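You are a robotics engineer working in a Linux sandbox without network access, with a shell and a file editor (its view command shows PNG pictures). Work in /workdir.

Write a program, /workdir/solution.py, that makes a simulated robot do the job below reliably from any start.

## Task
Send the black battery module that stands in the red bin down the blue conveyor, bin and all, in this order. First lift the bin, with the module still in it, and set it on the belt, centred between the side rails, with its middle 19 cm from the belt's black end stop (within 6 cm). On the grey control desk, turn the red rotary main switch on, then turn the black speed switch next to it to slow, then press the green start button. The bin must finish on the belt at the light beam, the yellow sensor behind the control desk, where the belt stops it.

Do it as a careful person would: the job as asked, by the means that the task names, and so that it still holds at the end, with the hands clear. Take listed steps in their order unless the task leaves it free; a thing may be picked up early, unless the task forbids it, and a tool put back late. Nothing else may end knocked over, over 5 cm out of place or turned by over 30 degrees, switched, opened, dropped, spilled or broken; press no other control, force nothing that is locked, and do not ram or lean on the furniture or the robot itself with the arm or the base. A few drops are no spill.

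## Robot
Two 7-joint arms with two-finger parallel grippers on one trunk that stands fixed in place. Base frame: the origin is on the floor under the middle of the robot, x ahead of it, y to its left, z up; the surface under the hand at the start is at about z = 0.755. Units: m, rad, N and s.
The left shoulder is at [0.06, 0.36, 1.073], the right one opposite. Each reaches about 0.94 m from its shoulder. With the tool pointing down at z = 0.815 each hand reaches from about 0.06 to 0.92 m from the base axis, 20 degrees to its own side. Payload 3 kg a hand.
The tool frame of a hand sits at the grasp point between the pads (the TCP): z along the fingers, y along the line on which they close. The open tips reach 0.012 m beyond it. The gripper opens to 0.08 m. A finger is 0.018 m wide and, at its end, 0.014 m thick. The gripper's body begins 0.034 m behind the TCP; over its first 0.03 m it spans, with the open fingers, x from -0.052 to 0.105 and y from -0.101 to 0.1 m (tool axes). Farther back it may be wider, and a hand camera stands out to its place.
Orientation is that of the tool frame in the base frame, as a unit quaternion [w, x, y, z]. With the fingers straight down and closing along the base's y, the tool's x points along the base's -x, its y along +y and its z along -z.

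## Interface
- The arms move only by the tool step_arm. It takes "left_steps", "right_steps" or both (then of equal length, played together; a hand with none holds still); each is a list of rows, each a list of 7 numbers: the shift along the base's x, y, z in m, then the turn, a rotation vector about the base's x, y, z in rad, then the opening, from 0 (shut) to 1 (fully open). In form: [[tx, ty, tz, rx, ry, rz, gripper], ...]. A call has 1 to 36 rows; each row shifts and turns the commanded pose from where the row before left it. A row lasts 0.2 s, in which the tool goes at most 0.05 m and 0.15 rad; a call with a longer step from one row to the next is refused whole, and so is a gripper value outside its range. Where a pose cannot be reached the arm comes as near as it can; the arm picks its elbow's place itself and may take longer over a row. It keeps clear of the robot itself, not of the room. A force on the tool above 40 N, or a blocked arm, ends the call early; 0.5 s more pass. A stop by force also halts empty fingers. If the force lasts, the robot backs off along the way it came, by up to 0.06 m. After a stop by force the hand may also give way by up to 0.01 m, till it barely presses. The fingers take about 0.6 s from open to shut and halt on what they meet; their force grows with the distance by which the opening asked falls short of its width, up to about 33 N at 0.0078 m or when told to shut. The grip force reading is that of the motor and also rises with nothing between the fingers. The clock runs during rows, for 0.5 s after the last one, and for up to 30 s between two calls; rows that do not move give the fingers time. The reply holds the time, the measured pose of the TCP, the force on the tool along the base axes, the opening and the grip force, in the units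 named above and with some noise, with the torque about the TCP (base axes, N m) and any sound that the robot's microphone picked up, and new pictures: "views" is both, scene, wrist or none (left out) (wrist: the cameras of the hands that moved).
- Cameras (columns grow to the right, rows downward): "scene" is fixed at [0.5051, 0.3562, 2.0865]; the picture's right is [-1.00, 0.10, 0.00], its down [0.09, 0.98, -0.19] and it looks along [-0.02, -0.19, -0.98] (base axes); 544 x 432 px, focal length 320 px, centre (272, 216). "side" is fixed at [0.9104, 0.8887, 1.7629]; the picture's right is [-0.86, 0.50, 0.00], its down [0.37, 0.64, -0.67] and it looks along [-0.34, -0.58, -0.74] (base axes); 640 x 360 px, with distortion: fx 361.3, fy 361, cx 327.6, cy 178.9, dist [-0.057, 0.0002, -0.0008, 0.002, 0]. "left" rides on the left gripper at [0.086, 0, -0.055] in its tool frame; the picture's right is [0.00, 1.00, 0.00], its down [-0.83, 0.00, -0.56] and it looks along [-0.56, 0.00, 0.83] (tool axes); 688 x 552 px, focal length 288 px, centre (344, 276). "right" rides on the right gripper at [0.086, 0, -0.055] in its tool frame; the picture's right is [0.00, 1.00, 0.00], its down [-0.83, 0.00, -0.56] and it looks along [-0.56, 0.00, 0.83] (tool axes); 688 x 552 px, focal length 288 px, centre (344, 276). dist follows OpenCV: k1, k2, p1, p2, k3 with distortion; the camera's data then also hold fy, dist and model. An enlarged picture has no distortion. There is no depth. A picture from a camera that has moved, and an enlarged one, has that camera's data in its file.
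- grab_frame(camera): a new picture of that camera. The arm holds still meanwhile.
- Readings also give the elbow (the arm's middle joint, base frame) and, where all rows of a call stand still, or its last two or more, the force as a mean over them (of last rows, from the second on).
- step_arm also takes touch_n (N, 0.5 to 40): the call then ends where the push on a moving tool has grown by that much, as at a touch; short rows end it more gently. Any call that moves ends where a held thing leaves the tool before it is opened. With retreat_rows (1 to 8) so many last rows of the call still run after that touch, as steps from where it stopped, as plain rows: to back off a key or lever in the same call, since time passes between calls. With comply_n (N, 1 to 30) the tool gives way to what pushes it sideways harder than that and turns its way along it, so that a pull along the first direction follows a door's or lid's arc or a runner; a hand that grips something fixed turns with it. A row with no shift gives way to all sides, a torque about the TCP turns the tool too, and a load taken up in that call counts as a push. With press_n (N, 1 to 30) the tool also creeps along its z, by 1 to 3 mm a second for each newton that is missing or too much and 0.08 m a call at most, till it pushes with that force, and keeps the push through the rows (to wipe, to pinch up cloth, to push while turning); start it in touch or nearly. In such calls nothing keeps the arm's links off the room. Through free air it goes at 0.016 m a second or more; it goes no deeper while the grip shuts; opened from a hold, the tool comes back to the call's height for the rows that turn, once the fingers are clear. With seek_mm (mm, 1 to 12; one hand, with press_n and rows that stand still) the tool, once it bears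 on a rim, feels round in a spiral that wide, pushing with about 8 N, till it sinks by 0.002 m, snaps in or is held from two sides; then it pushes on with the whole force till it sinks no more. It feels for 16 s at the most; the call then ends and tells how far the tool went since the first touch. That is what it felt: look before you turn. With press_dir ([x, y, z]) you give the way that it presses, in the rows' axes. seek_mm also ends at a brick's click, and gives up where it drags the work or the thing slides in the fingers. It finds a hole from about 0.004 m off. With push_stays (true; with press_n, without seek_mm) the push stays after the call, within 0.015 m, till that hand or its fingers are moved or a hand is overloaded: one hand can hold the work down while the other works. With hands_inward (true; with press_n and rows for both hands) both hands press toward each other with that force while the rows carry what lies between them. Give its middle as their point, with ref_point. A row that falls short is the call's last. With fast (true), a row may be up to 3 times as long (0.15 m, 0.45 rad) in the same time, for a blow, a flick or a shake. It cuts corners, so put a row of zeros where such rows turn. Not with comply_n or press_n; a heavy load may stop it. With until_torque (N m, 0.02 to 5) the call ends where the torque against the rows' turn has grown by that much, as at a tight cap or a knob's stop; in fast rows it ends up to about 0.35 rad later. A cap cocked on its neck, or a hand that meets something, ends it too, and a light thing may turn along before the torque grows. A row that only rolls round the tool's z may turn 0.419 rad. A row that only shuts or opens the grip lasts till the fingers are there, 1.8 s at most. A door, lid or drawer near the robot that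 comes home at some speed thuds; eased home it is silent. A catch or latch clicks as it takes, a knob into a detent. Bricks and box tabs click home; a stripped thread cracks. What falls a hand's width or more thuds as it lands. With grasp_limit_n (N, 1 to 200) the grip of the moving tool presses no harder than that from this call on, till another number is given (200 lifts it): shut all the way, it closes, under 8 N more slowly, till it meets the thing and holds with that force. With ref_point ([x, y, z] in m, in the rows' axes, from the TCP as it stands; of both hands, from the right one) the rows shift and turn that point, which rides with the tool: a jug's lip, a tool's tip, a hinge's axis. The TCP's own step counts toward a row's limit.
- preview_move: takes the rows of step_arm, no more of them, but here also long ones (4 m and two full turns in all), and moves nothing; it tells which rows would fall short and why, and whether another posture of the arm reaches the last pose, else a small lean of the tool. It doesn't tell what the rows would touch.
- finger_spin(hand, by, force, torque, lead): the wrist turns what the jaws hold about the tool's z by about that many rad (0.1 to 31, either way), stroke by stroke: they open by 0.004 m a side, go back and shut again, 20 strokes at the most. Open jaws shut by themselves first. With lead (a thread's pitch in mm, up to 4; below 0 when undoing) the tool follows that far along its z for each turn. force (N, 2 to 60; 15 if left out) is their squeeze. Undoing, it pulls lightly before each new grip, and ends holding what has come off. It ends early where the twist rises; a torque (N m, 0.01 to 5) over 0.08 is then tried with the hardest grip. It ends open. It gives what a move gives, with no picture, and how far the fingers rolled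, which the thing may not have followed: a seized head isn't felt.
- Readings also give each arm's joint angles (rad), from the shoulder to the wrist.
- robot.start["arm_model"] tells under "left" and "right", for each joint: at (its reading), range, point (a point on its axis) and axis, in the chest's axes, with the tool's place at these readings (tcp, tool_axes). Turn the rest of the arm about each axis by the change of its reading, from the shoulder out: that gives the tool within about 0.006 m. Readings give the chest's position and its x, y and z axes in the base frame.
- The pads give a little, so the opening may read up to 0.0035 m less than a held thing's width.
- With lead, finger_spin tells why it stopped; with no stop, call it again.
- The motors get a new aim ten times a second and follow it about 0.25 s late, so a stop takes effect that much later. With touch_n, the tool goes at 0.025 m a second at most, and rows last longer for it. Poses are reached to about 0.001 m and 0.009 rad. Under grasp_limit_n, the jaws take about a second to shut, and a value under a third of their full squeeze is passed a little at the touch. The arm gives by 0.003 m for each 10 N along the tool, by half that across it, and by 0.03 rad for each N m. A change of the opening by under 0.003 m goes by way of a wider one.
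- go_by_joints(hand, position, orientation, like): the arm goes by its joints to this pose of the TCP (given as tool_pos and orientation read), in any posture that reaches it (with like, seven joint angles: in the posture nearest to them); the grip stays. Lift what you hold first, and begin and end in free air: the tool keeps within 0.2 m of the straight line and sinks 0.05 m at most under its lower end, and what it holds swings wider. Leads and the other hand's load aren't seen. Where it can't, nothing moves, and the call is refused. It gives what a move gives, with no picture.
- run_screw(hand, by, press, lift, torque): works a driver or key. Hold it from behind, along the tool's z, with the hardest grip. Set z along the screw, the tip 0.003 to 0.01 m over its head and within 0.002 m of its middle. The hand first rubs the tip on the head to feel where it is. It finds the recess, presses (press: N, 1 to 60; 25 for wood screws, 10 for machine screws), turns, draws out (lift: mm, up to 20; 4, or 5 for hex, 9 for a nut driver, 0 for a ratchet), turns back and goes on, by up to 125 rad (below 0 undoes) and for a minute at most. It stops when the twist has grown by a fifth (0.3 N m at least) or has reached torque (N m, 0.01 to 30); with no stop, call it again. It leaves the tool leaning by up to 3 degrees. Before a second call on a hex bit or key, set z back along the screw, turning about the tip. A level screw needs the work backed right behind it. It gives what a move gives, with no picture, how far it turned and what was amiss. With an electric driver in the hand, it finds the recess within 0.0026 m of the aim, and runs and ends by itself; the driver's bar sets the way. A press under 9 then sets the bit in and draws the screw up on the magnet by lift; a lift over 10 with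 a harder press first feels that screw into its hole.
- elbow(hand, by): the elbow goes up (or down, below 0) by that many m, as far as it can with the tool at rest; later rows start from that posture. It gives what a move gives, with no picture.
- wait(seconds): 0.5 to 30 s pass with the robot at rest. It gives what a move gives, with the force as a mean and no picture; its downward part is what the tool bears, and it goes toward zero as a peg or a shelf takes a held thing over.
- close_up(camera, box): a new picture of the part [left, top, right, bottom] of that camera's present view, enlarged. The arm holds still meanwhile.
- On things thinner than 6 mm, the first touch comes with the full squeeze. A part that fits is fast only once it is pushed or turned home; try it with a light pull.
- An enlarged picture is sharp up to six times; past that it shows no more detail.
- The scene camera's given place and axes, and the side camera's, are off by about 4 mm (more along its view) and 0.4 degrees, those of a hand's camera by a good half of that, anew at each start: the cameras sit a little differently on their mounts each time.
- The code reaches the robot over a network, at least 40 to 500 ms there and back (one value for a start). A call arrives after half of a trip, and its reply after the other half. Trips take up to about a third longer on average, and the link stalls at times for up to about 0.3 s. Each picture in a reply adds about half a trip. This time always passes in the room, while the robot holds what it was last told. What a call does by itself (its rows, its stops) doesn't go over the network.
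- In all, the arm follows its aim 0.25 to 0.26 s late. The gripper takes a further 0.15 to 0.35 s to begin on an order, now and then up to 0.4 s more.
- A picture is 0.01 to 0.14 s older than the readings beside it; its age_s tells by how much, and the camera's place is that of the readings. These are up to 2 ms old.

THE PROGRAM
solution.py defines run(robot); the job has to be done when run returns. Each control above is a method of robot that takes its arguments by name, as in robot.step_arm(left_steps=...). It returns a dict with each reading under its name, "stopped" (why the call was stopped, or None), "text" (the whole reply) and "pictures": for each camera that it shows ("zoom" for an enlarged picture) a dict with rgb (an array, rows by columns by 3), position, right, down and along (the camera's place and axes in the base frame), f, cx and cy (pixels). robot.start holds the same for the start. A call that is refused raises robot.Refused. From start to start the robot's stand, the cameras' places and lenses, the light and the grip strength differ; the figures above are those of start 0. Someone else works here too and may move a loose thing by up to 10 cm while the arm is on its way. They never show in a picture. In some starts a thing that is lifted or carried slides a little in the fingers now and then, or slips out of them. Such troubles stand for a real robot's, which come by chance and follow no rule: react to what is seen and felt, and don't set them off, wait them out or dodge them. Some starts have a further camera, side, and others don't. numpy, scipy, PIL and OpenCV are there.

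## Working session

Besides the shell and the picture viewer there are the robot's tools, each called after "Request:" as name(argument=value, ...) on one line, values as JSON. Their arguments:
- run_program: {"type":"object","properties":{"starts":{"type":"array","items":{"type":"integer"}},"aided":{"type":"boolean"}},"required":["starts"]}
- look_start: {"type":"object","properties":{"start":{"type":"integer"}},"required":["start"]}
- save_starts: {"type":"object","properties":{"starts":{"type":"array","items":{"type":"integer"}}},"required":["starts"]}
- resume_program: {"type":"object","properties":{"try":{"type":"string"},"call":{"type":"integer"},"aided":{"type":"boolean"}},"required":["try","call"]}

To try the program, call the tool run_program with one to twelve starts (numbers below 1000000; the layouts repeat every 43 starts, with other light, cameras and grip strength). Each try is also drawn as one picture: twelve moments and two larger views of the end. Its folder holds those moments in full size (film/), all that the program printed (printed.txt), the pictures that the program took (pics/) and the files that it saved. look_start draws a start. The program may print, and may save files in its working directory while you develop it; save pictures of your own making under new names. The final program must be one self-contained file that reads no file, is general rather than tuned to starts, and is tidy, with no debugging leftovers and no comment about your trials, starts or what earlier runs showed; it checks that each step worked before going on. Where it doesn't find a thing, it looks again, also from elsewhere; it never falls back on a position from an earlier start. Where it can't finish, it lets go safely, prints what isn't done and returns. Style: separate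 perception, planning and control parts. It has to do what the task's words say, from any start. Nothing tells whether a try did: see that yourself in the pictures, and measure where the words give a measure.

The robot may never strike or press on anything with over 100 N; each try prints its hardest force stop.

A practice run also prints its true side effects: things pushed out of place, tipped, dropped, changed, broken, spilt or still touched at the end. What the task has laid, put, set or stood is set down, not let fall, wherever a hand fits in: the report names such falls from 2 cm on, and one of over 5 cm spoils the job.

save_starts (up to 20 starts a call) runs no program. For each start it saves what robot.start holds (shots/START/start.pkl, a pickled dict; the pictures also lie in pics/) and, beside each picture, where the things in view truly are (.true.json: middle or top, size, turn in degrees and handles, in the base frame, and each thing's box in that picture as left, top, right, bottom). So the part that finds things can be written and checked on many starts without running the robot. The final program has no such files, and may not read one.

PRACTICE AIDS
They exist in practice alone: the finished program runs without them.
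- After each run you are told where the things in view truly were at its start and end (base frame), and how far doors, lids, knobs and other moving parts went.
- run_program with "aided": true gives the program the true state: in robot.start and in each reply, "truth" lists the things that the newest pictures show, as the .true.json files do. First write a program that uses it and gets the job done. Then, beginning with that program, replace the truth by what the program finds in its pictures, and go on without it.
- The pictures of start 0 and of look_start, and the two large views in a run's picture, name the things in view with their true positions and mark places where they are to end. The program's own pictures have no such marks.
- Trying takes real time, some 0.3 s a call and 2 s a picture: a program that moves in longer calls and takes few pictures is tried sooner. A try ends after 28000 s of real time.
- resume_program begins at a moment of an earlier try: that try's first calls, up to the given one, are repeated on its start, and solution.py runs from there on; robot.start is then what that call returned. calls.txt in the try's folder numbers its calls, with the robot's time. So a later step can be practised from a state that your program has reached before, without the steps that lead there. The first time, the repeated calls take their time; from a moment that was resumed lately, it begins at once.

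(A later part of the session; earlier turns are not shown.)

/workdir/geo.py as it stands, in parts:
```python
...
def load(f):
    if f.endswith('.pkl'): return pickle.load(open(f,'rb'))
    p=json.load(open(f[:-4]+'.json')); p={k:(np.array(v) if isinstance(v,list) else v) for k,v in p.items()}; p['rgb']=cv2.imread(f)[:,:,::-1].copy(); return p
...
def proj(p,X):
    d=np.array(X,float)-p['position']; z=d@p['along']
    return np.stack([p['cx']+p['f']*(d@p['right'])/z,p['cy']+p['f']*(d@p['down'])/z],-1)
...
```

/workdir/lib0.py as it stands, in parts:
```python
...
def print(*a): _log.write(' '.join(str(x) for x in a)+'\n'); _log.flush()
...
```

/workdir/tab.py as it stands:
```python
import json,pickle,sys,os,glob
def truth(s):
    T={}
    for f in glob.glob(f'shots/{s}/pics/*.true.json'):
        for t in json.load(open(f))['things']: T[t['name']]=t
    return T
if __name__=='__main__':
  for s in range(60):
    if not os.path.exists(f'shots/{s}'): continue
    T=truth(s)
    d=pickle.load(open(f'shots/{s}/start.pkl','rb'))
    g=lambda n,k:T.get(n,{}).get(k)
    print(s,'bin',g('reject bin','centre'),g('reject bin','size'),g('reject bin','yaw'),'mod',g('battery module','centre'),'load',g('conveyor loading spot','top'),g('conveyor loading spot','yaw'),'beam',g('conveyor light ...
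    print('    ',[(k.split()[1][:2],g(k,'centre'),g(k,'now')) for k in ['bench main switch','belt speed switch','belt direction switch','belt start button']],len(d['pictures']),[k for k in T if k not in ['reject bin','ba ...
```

View /workdir/pics/g.png

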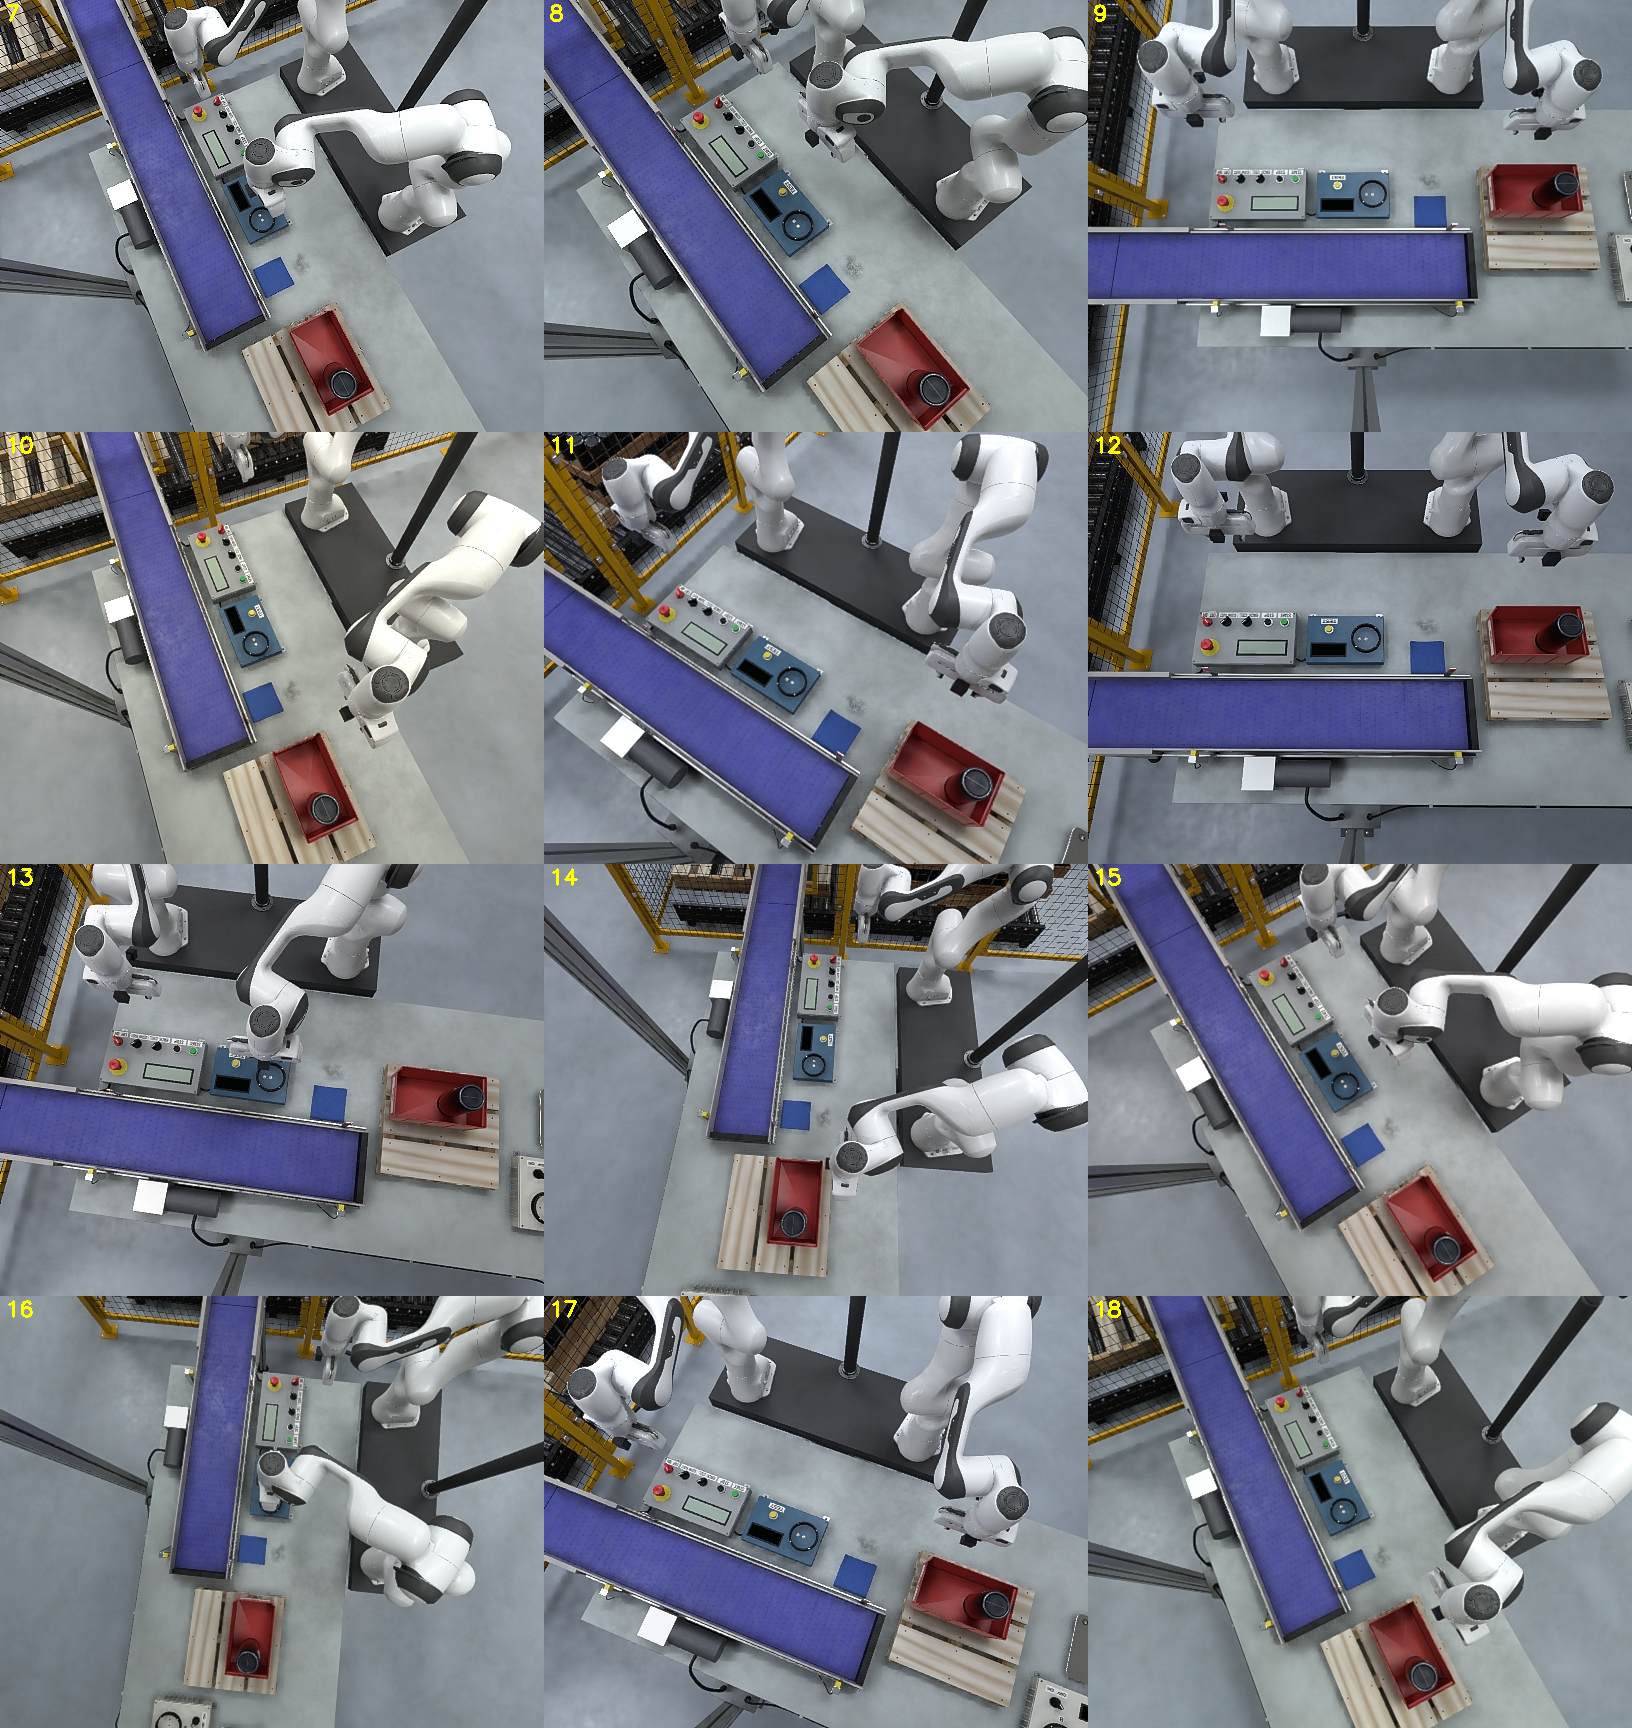

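```bash
mkdir -p /workdir/src; cd /workdir; cat > src/p0_head.py <<'EOF'
"""Send the battery module down the conveyor in its red bin.

The left hand sets the bin on the belt; the right hand works the control desk.
The file has four parts: what is known about the things, perception, planning and control.
"""
from dataclasses import dataclass

import cv2
import numpy as np
from scipy.ndimage import map_coordinates
from scipy.spatial.transform import Rotation

# ----------------------------------------------------------------------------------------------
# Shapes of the things and of the hand (m, N, degrees)
# ----------------------------------------------------------------------------------------------

UP = np.array([0.0, 0.0, 1.0])
WORK_HEIGHT = 0.755                     # rough height of the work, a first guess for every search

# Bin frame: origin under the middle of the floor, x across, y from the low front to the back.
BIN_HALF_WIDTH, BIN_HALF_LENGTH, BIN_HEIGHT = 0.085, 0.14, 0.12
BIN_FRONT_HEIGHT, BIN_WALL = 0.068, 0.004
MODULE_RADIUS, MODULE_TOP = 0.043, 0.164
MODULE_WEIGHT_SHARE = 0.62

END_STOP_HEIGHT = 0.02
LOADING_DISTANCE = 0.19                 # from the end stop to the middle of the bin

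KNOB_RADIUS, POINTER_OFFSET = 0.016, 0.009

# Hand, in its tool frame.
FULL_OPENING = 0.08
PALM_DEPTH, PALM_HALF_THICKNESS, PALM_HALF_SPAN = 0.034, 0.02, 0.1
FINGER_TIP = 0.012


def turn(axis, degrees):
    return Rotation.from_euler(axis, degrees, degrees=True)


def wrapped(degrees):
    return (degrees + 180.0) % 360.0 - 180.0


def bearing(vector):
    return float(np.degrees(np.arctan2(vector[1], vector[0])))


@dataclass
class Pose:
    """A frame, given by its origin and rotation in the base frame."""
    origin: np.ndarray
    rotation: Rotation

    def to_base(self, points):
        return self.origin + self.rotation.apply(points)

    def to_local(self, points):
        return self.rotation.inv().apply(np.asarray(points) - self.origin)

    def __mul__(self, other):
        return Pose(self.to_base(other.origin), self.rotation * other.rotation)

    def inverse(self):
        return Pose(self.to_local(np.zeros(3)), self.rotation.inv())

    def shifted(self, shift):
        return Pose(self.origin + shift, self.rotation)

    def nudged(self, step):
        """This pose shifted by step[:3] and turned about its origin by step[3:]."""
        return Pose(self.origin + step[:3], Rotation.from_rotvec(step[3:]) * self.rotation)

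    @property
    def yaw(self):
        return bearing(self.rotation.apply([1.0, 0.0, 0.0]))

    @property
    def tilt(self):
        return float(np.degrees(np.arccos(np.clip(self.rotation.apply(UP)[2], -1.0, 1.0))))


EOF
cat > src/p1_percep.py <<'EOF'
# ----------------------------------------------------------------------------------------------
# Perception
# ----------------------------------------------------------------------------------------------

COLOUR_LEVELS = {"red": 0.13, "violet": 0.08, "green": 0.05, "yellow": 0.10}


class View:
    """A picture, freed of distortion and colour cast, with the camera that took it."""

    def __init__(self, picture):
        rgb = np.ascontiguousarray(picture["rgb"])
        self.focal = np.array([picture["f"], picture.get("fy") or picture["f"]], float)
        self.centre = np.array([picture["cx"], picture["cy"]], float) - 0.5
        self.position = np.array(picture["position"], float)
        self.axes = np.array([picture["right"], picture["down"], picture["along"]], float)
        self.size = np.array(rgb.shape[1::-1])
        if picture.get("dist") is not None:
            matrix = np.diag([*self.focal, 1.0])
            matrix[:2, 2] = self.centre
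            rgb = cv2.undistort(rgb, matrix, np.array(picture["dist"], float))
        self.rgb = self._balanced(cv2.GaussianBlur(rgb.astype(np.float32), (0, 0), 0.7))
        self.grey = self.rgb.mean(axis=2)
        self._scores = {}

    @staticmethod
    def _balanced(rgb):
        pixels = rgb[::4, ::4].reshape(-1, 3)
        greyish = pixels[np.ptp(pixels, axis=1) < 0.2 * pixels.max(axis=1)]
        if len(greyish) < 100:
            return rgb
        cast = np.median(greyish / greyish.mean(axis=1, keepdims=True), axis=0)
        return rgb / cast.astype(np.float32)

    def score(self, colour):
        """How strongly each pixel shows the colour, whatever its brightness."""
        if colour not in self._scores:
            r, g, b = np.moveaxis(self.rgb / (3 * self.grey + 30)[..., None], 2, 0)
            self._scores = {"red": r - g - abs(g - b),
                            "violet": b - g - 2.5 * abs(g - r),
                            "green": g - np.maximum(r, b),
                            "yellow": g - b - abs(r - g)}
        return self._scores[colour]

    def mask(self, colour):
        return (self.score(colour) > COLOUR_LEVELS[colour]).astype(np.uint8)

    def in_camera(self, points):
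        return (np.asarray(points) - self.position) @ self.axes.T

    def to_pixels(self, seen):
        return self.centre + self.focal * seen[..., :2] / np.maximum(seen[..., 2:], 1e-3)

    def project(self, points):
        return self.to_pixels(self.in_camera(points))

    def rays(self, pixels):
        flat = (np.asarray(pixels) - self.centre) / self.focal
        return flat @ self.axes[:2] + self.axes[2]

    def on_level(self, pixels, height):
        """Where the rays through these pixels meet the level plane at that height."""
        rays = self.rays(pixels)
        return self.position + rays * (height - self.position[2]) / np.minimum(rays[..., 2:], -1e-3)

    def contains(self, pixels, margin=3):
        return np.all((pixels >= margin) & (pixels < self.size - margin), axis=-1)

    def paint(self, polygons):
        """The mask that these convex polygons in space cover in the picture."""
        mask = np.zeros(self.size[::-1], np.uint8)
        for polygon in polygons:
            seen = clip_near(self.in_camera(polygon))
            if len(seen) >= 3:
                corners = np.round(self.to_pixels(seen) * 16).astype(np.int32)
                cv2.fillConvexPoly(mask, cv2.convexHull(corners), 1, shift=4)
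        return mask


def clip_near(polygon, near=0.015):
    """The part of a polygon, in camera axes, that lies in front of the camera."""
    kept = []
    for a, b in zip(polygon, np.roll(polygon, -1, axis=0)):
        if a[2] >= near:
            kept.append(a)
        if (a[2] >= near) != (b[2] >= near):
            kept.append(a + (b - a) * (near - a[2]) / (b[2] - a[2]))
    return np.array(kept)


def sample(image, pixels):
    return map_coordinates(image, [pixels[..., 1], pixels[..., 0]], order=1, mode="nearest",
                           output=np.float32)


def triangulate(sightings):
    """The point nearest to the rays of these (view, pixel) pairs, and its worst miss in m."""
    across = []
    for view, pixel in sightings:
        ray = view.rays(pixel)
        across.append(np.eye(3) - np.outer(ray, ray) / (ray @ ray))
    places = [view.position for view, _ in sightings]
    point = np.linalg.solve(sum(across), sum(a @ p for a, p in zip(across, places)))
    return point, max(np.linalg.norm(a @ (point - p)) for a, p in zip(across, places))


@dataclass
class Patch:
    """A connected area of one colour, measured on a level plane."""
    pixels: np.ndarray
    centre: np.ndarray
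    area: float
    length: float
    width: float
    direction: float


def find_patches(view, mask, height, least_area):
    """The patches of a mask that lie within the robot's surroundings, the largest first."""
    _, labels, stats, _ = cv2.connectedComponentsWithStats(mask)
    patches = []
    for label in np.flatnonzero(stats[1:, cv2.CC_STAT_AREA] >= 4) + 1:
        left, top, width, tall = stats[label, :4]
        rows, columns = np.nonzero(labels[top:top + tall, left:left + width] == label)
        pixels = np.column_stack([columns + left, rows + top]).astype(float)
        points = view.on_level(pixels, height)
        near = np.linalg.norm(points[:, :2], axis=1) < 1.4
        if near.sum() < 4:
            continue
        pixels, points = pixels[near], points[near]
        depth = view.in_camera(points)[:, 2]
        area = np.sum(depth ** 3) / (view.focal.prod() * (view.position[2] - height))
        if area >= least_area:
            middle, sides, angle = cv2.minAreaRect(points[:, :2].astype(np.float32))
            patches.append(Patch(pixels, np.array([*middle, height]), area, max(sides), min(sides),
                                 angle if sides[0] >= sides[1] else angle + 90.0))
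    return sorted(patches, key=lambda patch: -patch.area)


# ---- Fitting the outline of a coloured shape

def edge_samples(polygons, spacing):
    """Points along the edges of the polygons, and the direction of the edge at each."""
    points, directions, done = [], [], set()
    for polygon in polygons:
        for a, b in zip(polygon, np.roll(polygon, -1, axis=0)):
            key = frozenset([tuple(a), tuple(b)])
            if key not in done:
                done.add(key)
                length = np.linalg.norm(b - a)
                count = max(1, int(length / spacing))
                points.extend(a + (b - a) * (np.arange(count)[:, None] + 0.5) / count)
                directions.extend([(b - a) / length] * count)
    return np.array(points), np.array(directions)


def outline(view, polygons, points, directions):
    """Which edge samples lie on the outline of the shape, their pixels and outward normals."""
    pixels = view.project(points)
    along = view.project(points + 1e-3 * directions) - pixels
    normals = along[:, ::-1] * [1, -1] / (np.linalg.norm(along, axis=1, keepdims=True) + 1e-9)
    cover = view.paint(polygons)
    outward = sample(cover, pixels - 2.5 * normals) - sample(cover, pixels + 2.5 * normals)
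    usable = (abs(outward) > 0.9) & view.contains(pixels) & (view.in_camera(points)[:, 2] > 0.03)
    index = np.flatnonzero(usable)
    return index, pixels[index], normals[index] * np.sign(outward[index])[:, None]


def colour_border(view, colour, pixels, normals, reach):
    """How far along each normal the colour ends, in pixels; NaN where it doesn't within reach."""
    steps = np.arange(-reach, reach + 1.0)
    track = pixels[:, None] + steps[None, :, None] * normals[:, None]
    excess = sample(view.score(colour), track) - COLOUR_LEVELS[colour]
    falls = (excess[:, :-1] > 0) & (excess[:, 1:] <= 0)
    nearest = np.where(falls, abs(steps[:-1] + 0.5), np.inf).argmin(axis=1)
    rows = np.arange(len(pixels))
    inside, outside = excess[rows, nearest], excess[rows, nearest + 1]
    offsets = steps[nearest] + inside / np.maximum(inside - outside, 1e-6)
    return np.where(falls.any(axis=1), offsets, np.nan)


def fit_outline(views, colour, shape, slack, reaches):
    """Fit a shape to the colour's border in the views.

    shape(x) gives polygons, edge samples and their directions for the parameters x, which start
    at zero and are held back by their slack. Returns x and the share of the outline that agrees.
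    """
    slack = np.asarray(slack, float)
    x = np.zeros(len(slack))
    agreement = 0.0
    for reach in reaches:
        polygons, points, directions = shape(x)
        moved = [shape(x + 1e-4 * unit)[1] for unit in np.eye(len(x))]
        misses, slopes = [], []
        for view in views:
            index, pixels, normals = outline(view, polygons, points, directions)
            misses.append(colour_border(view, colour, pixels, normals, reach))
            slopes.append(np.column_stack(
                [((view.project(m[index]) - pixels) * normals).sum(axis=1) / 1e-4 for m in moved]))
        misses, slopes = np.concatenate(misses), np.vstack(slopes)
        found = ~np.isnan(misses)
        if found.sum() < 15:
            return x, 0.0
        misses, slopes = misses[found], slopes[found]
        scale = max(1.0, reach / 5)
        step = np.zeros(len(x))
        for _ in range(5):
            weights = 1 / (1 + ((misses - slopes @ step) / scale) ** 2) ** 2 / (3 * scale) ** 2
            step = np.linalg.solve(slopes.T @ (slopes * weights[:, None]) + np.diag(slack ** -2),
                                   slopes.T @ (weights * misses) - x / slack ** 2)
        x = x + step
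        agreement = np.sum(abs(misses - slopes @ step) < 2.0) / len(found)
    return x, agreement


# ---- The bin and the module

def bin_faces():
    w, l, h, f = BIN_HALF_WIDTH, BIN_HALF_LENGTH, BIN_HEIGHT, BIN_FRONT_HEIGHT
    floor = [(-w, -l, 0), (w, -l, 0), (w, l, 0), (-w, l, 0)]
    sides = [[(x, -l, 0), (x, l, 0), (x, l, h), (x, -l, h)] for x in (-w, w)]
    ends = [[(-w, y, 0), (w, y, 0), (w, y, top), (-w, y, top)] for y, top in ((-l, f), (l, h))]
    return np.array([floor, *sides, *ends], float)


BIN_FACES = bin_faces()
BIN_EDGES = edge_samples(BIN_FACES, 0.005)
WIDE_SEARCH = (40, 40, 28, 20, 14, 10, 7, 5, 4, 4)
NARROW_SEARCH = (20, 14, 10, 7, 5, 4, 4)


def fit_bin(views, guess, slack, reaches):
    """The bin's pose near a guess, and the share of its outline that agrees with the views."""
    def shape(x):
        pose = guess.nudged(x)
        return ([pose.to_base(face) for face in BIN_FACES], pose.to_base(BIN_EDGES[0]),
                pose.rotation.apply(BIN_EDGES[1]))

    x, agreement = fit_outline(views, "red", shape, slack, reaches)
    return guess.nudged(x), agreement


EOF
cat > t1.py <<'EOF'
exec(open('src/p0_head.py').read()+open('src/p1_percep.py').read())
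import geo,time
def overlay(v,pose):
    im=np.clip(v.rgb[:,:,::-1],0,255).astype(np.uint8).copy()
    P=pose.to_base(BIN_EDGES[0]); idx,px,n=outline(v,[pose.to_base(f) for f in BIN_FACES],P,pose.rotation.apply(BIN_EDGES[1]))
    o=colour_border(v,'red',px,n,10)
    for p,d,nn in zip(px,o,n):
        c=(0,255,0) if abs(d)<2 else (0,255,255) if d==d else (255,0,255)
        cv2.circle(im,tuple(np.round(p).astype(int)),1,c,-1)
        if d==d: cv2.line(im,tuple(np.round(p).astype(int)),tuple(np.round(p+d*nn).astype(int)),c,1)
    return im
if __name__=='__main__':
    ims=[]
    for f,y in [(f'runs/004_start0/v{i}.pkl',0.6) for i in (1,2,3,5)]+[('runs/013_start0/pics/003_left.png',0.6),('runs/013_start5/pics/003_left.png',0.65)]:
        v=View(geo.load(f)); T=Pose(np.array([0.58,y,0.771]),Rotation.identity())
        t=time.time(); p,a=fit_bin([v],T.nudged(np.array([0.02,-0.015,0.01,0,0,0.08])),[.05,.05,.03,.05,.05,.3],WIDE_SEARCH)
        print(f,(p.origin-T.origin).round(4),np.degrees(p.rotation.as_rotvec()).round(1),round(a,2),round(time.time()-t,2))
        ims.append(overlay(v,T))
    cv2.imwrite('pics/g.png',np.vstack([np.hstack(ims[:2]),np.hstack(ims[2:4])]))
EOF
python t1.py
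```

```text
runs/004_start0/v1.pkl [ 0.0023 -0.0006 -0.0105] [ 0.2 -0.7  0.1] 0.87 0.02
runs/004_start0/v2.pkl [-0.003   0.0001 -0.0109] [0.5 0.2 0.1] 0.82 0.01
runs/004_start0/v3.pkl [ 0.0001  0.0057 -0.0105] [-1.   0.2  0.2] 0.73 0.01
runs/004_start0/v5.pkl [ 0.0143 -0.001  -0.0092] [ 0.3 -0.2  0.7] 0.69 0.01
runs/013_start0/pics/003_left.png [ 0.0112 -0.0073 -0.0193] [-0.3 -0.5 -0. ] 0.77 0.01
runs/013_start5/pics/003_left.png [ 0.007  -0.0011 -0.0096] [-0.2 -0.  -0.2] 0.77 0.01
```

View /workdir/pics/g.png

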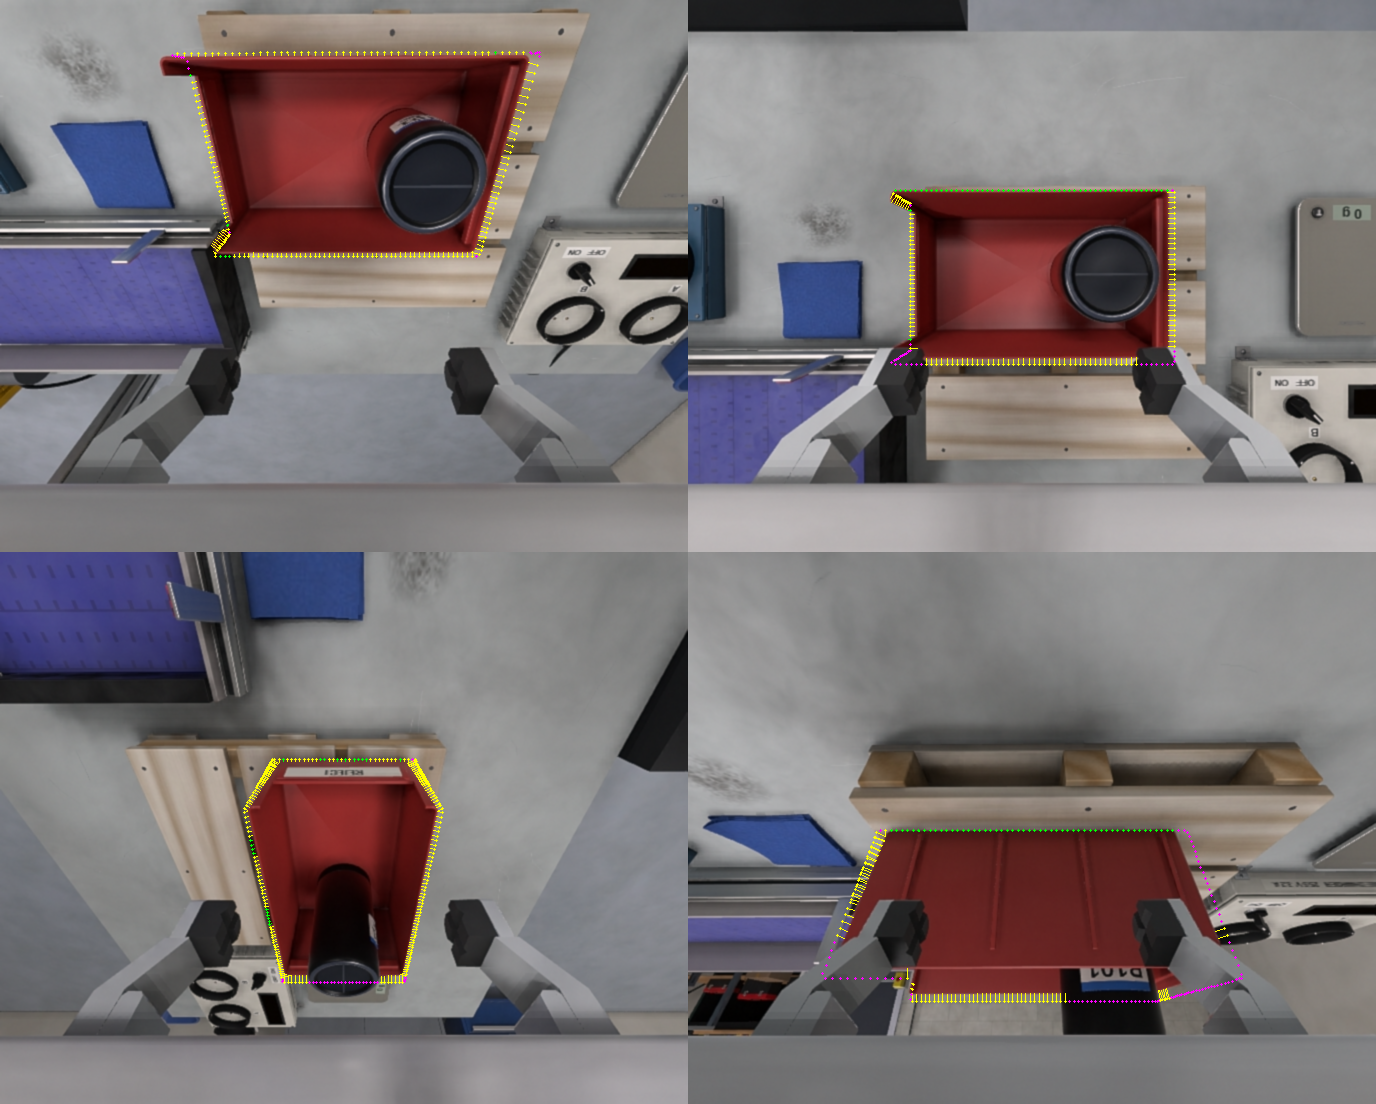

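```bash
cd /workdir; cat > t2.py <<'EOF'
from t1 import *
import pickle
from tab import truth
def faces(d):
    w,wb,lf,lr,lfb,lrb,h,f,s=d
    floor=[(-wb,-lfb,0),(wb,-lfb,0),(wb,lrb,0),(-wb,lrb,0)]
    sides=[[(k*wb,-lfb,0),(k*wb,lrb,0),(k*w,lr,h),(k*w,-lf,h)] for k in (-1,1)]
    back=[(-wb,lrb,0),(wb,lrb,0),(w,lr,h),(-w,lr,h)]
    t=f/h; wf=wb+(w-wb)*t; yf=-lfb+(lfb-lf)*t
    front=[(-wb,-lfb,0),(wb,-lfb,0),(wf,yf,f),(-wf,yf,f)]
    stubs=[[(k*wf,yf,f),(k*(wf-s),yf,f),(k*(w-s),-lf,h),(k*w,-lf,h)] for k in (-1,1)]
    return np.array([floor,*sides,back,front,*stubs],float)
d0=np.array([.083,.083,.137,.137,.137,.137,.117,.068,.014])
views=[]
for f,y in [(f'runs/004_start0/v{i}.pkl',0.6) for i in (1,2,3,4,5)]+[('runs/013_start0/pics/003_left.png',0.6),('runs/013_start5/pics/003_left.png',0.65)]:
    v=View(geo.load(f)); v.position-= [0.58,y,0.771]; views.append(v)
for s in range(60):
    T=truth(s)
    if 'reject bin' not in T: continue
    v=View(pickle.load(open(f'shots/{s}/start.pkl','rb'))['pictures']['left']); v.position-=np.array(T['reject bin']['centre'])-[0,0,.06]
    if v.mask('red').sum()>15000: views.append(v)
print(len(views))
def shape(x):
    F=faces(d0+x); P=[];D=[]
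    for q in F:
        for a,b in zip(q,np.roll(q,-1,0)):
            P.extend(a+(b-a)*(np.arange(20)[:,None]+.5)/20); D.extend([(b-a)/np.linalg.norm(b-a)]*20)
    return F,np.array(P),np.array(D)
x,a=fit_outline(views,'red',shape,[.02]*9,(14,14,10,10,10,10))
print((d0+x).round(4),a)
EOF
python t2.py
```

```text
44
[0.0825 0.0755 0.1386 0.1382 0.1375 0.1382 0.1189 0.0638 0.0079] 0.5956671107060226
```

```bash
cd /workdir; cat >> t2.py <<'EOF'
def ov(v,x):
    F,P,D=shape(x)
    im=np.clip(v.rgb[:,:,::-1],0,255).astype(np.uint8).copy()
    idx,px,n=outline(v,F,P,D); o=colour_border(v,'red',px,n,10)
    for p,d,nn in zip(px,o,n):
        c=(0,255,0) if abs(d)<2 else (0,255,255) if d==d else (255,0,255)
        cv2.circle(im,tuple(np.round(p).astype(int)),1,c,-1)
        if d==d: cv2.line(im,tuple(np.round(p).astype(int)),tuple(np.round(p+d*nn).astype(int)),c,1)
    return im[:490]
ims=[ov(views[i],x) for i in (2,4,5,8,12,20)]
cv2.imwrite('pics/g.png',np.vstack([np.hstack(ims[:3]),np.hstack(ims[3:])]))
x,a=fit_outline(views[:7],'red',shape,[.02]*9,(14,14,10,10,10,10)); print((d0+x).round(4),a)
x,a=fit_outline(views[7:],'red',shape,[.02]*9,(24,24,20,20,20,20)); print((d0+x).round(4),a)
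EOF
python t2.py
```

```text
44
[0.0825 0.0755 0.1386 0.1382 0.1375 0.1382 0.1189 0.0638 0.0079] 0.5956671107060226
[0.0823 0.0781 0.1384 0.1354 0.1371 0.1321 0.1165 0.062  0.0086] 0.6005528680027643
[0.0821 0.0757 0.1397 0.1381 0.1328 0.138  0.1193 0.0896 0.0112] 0.6185831622176592
```

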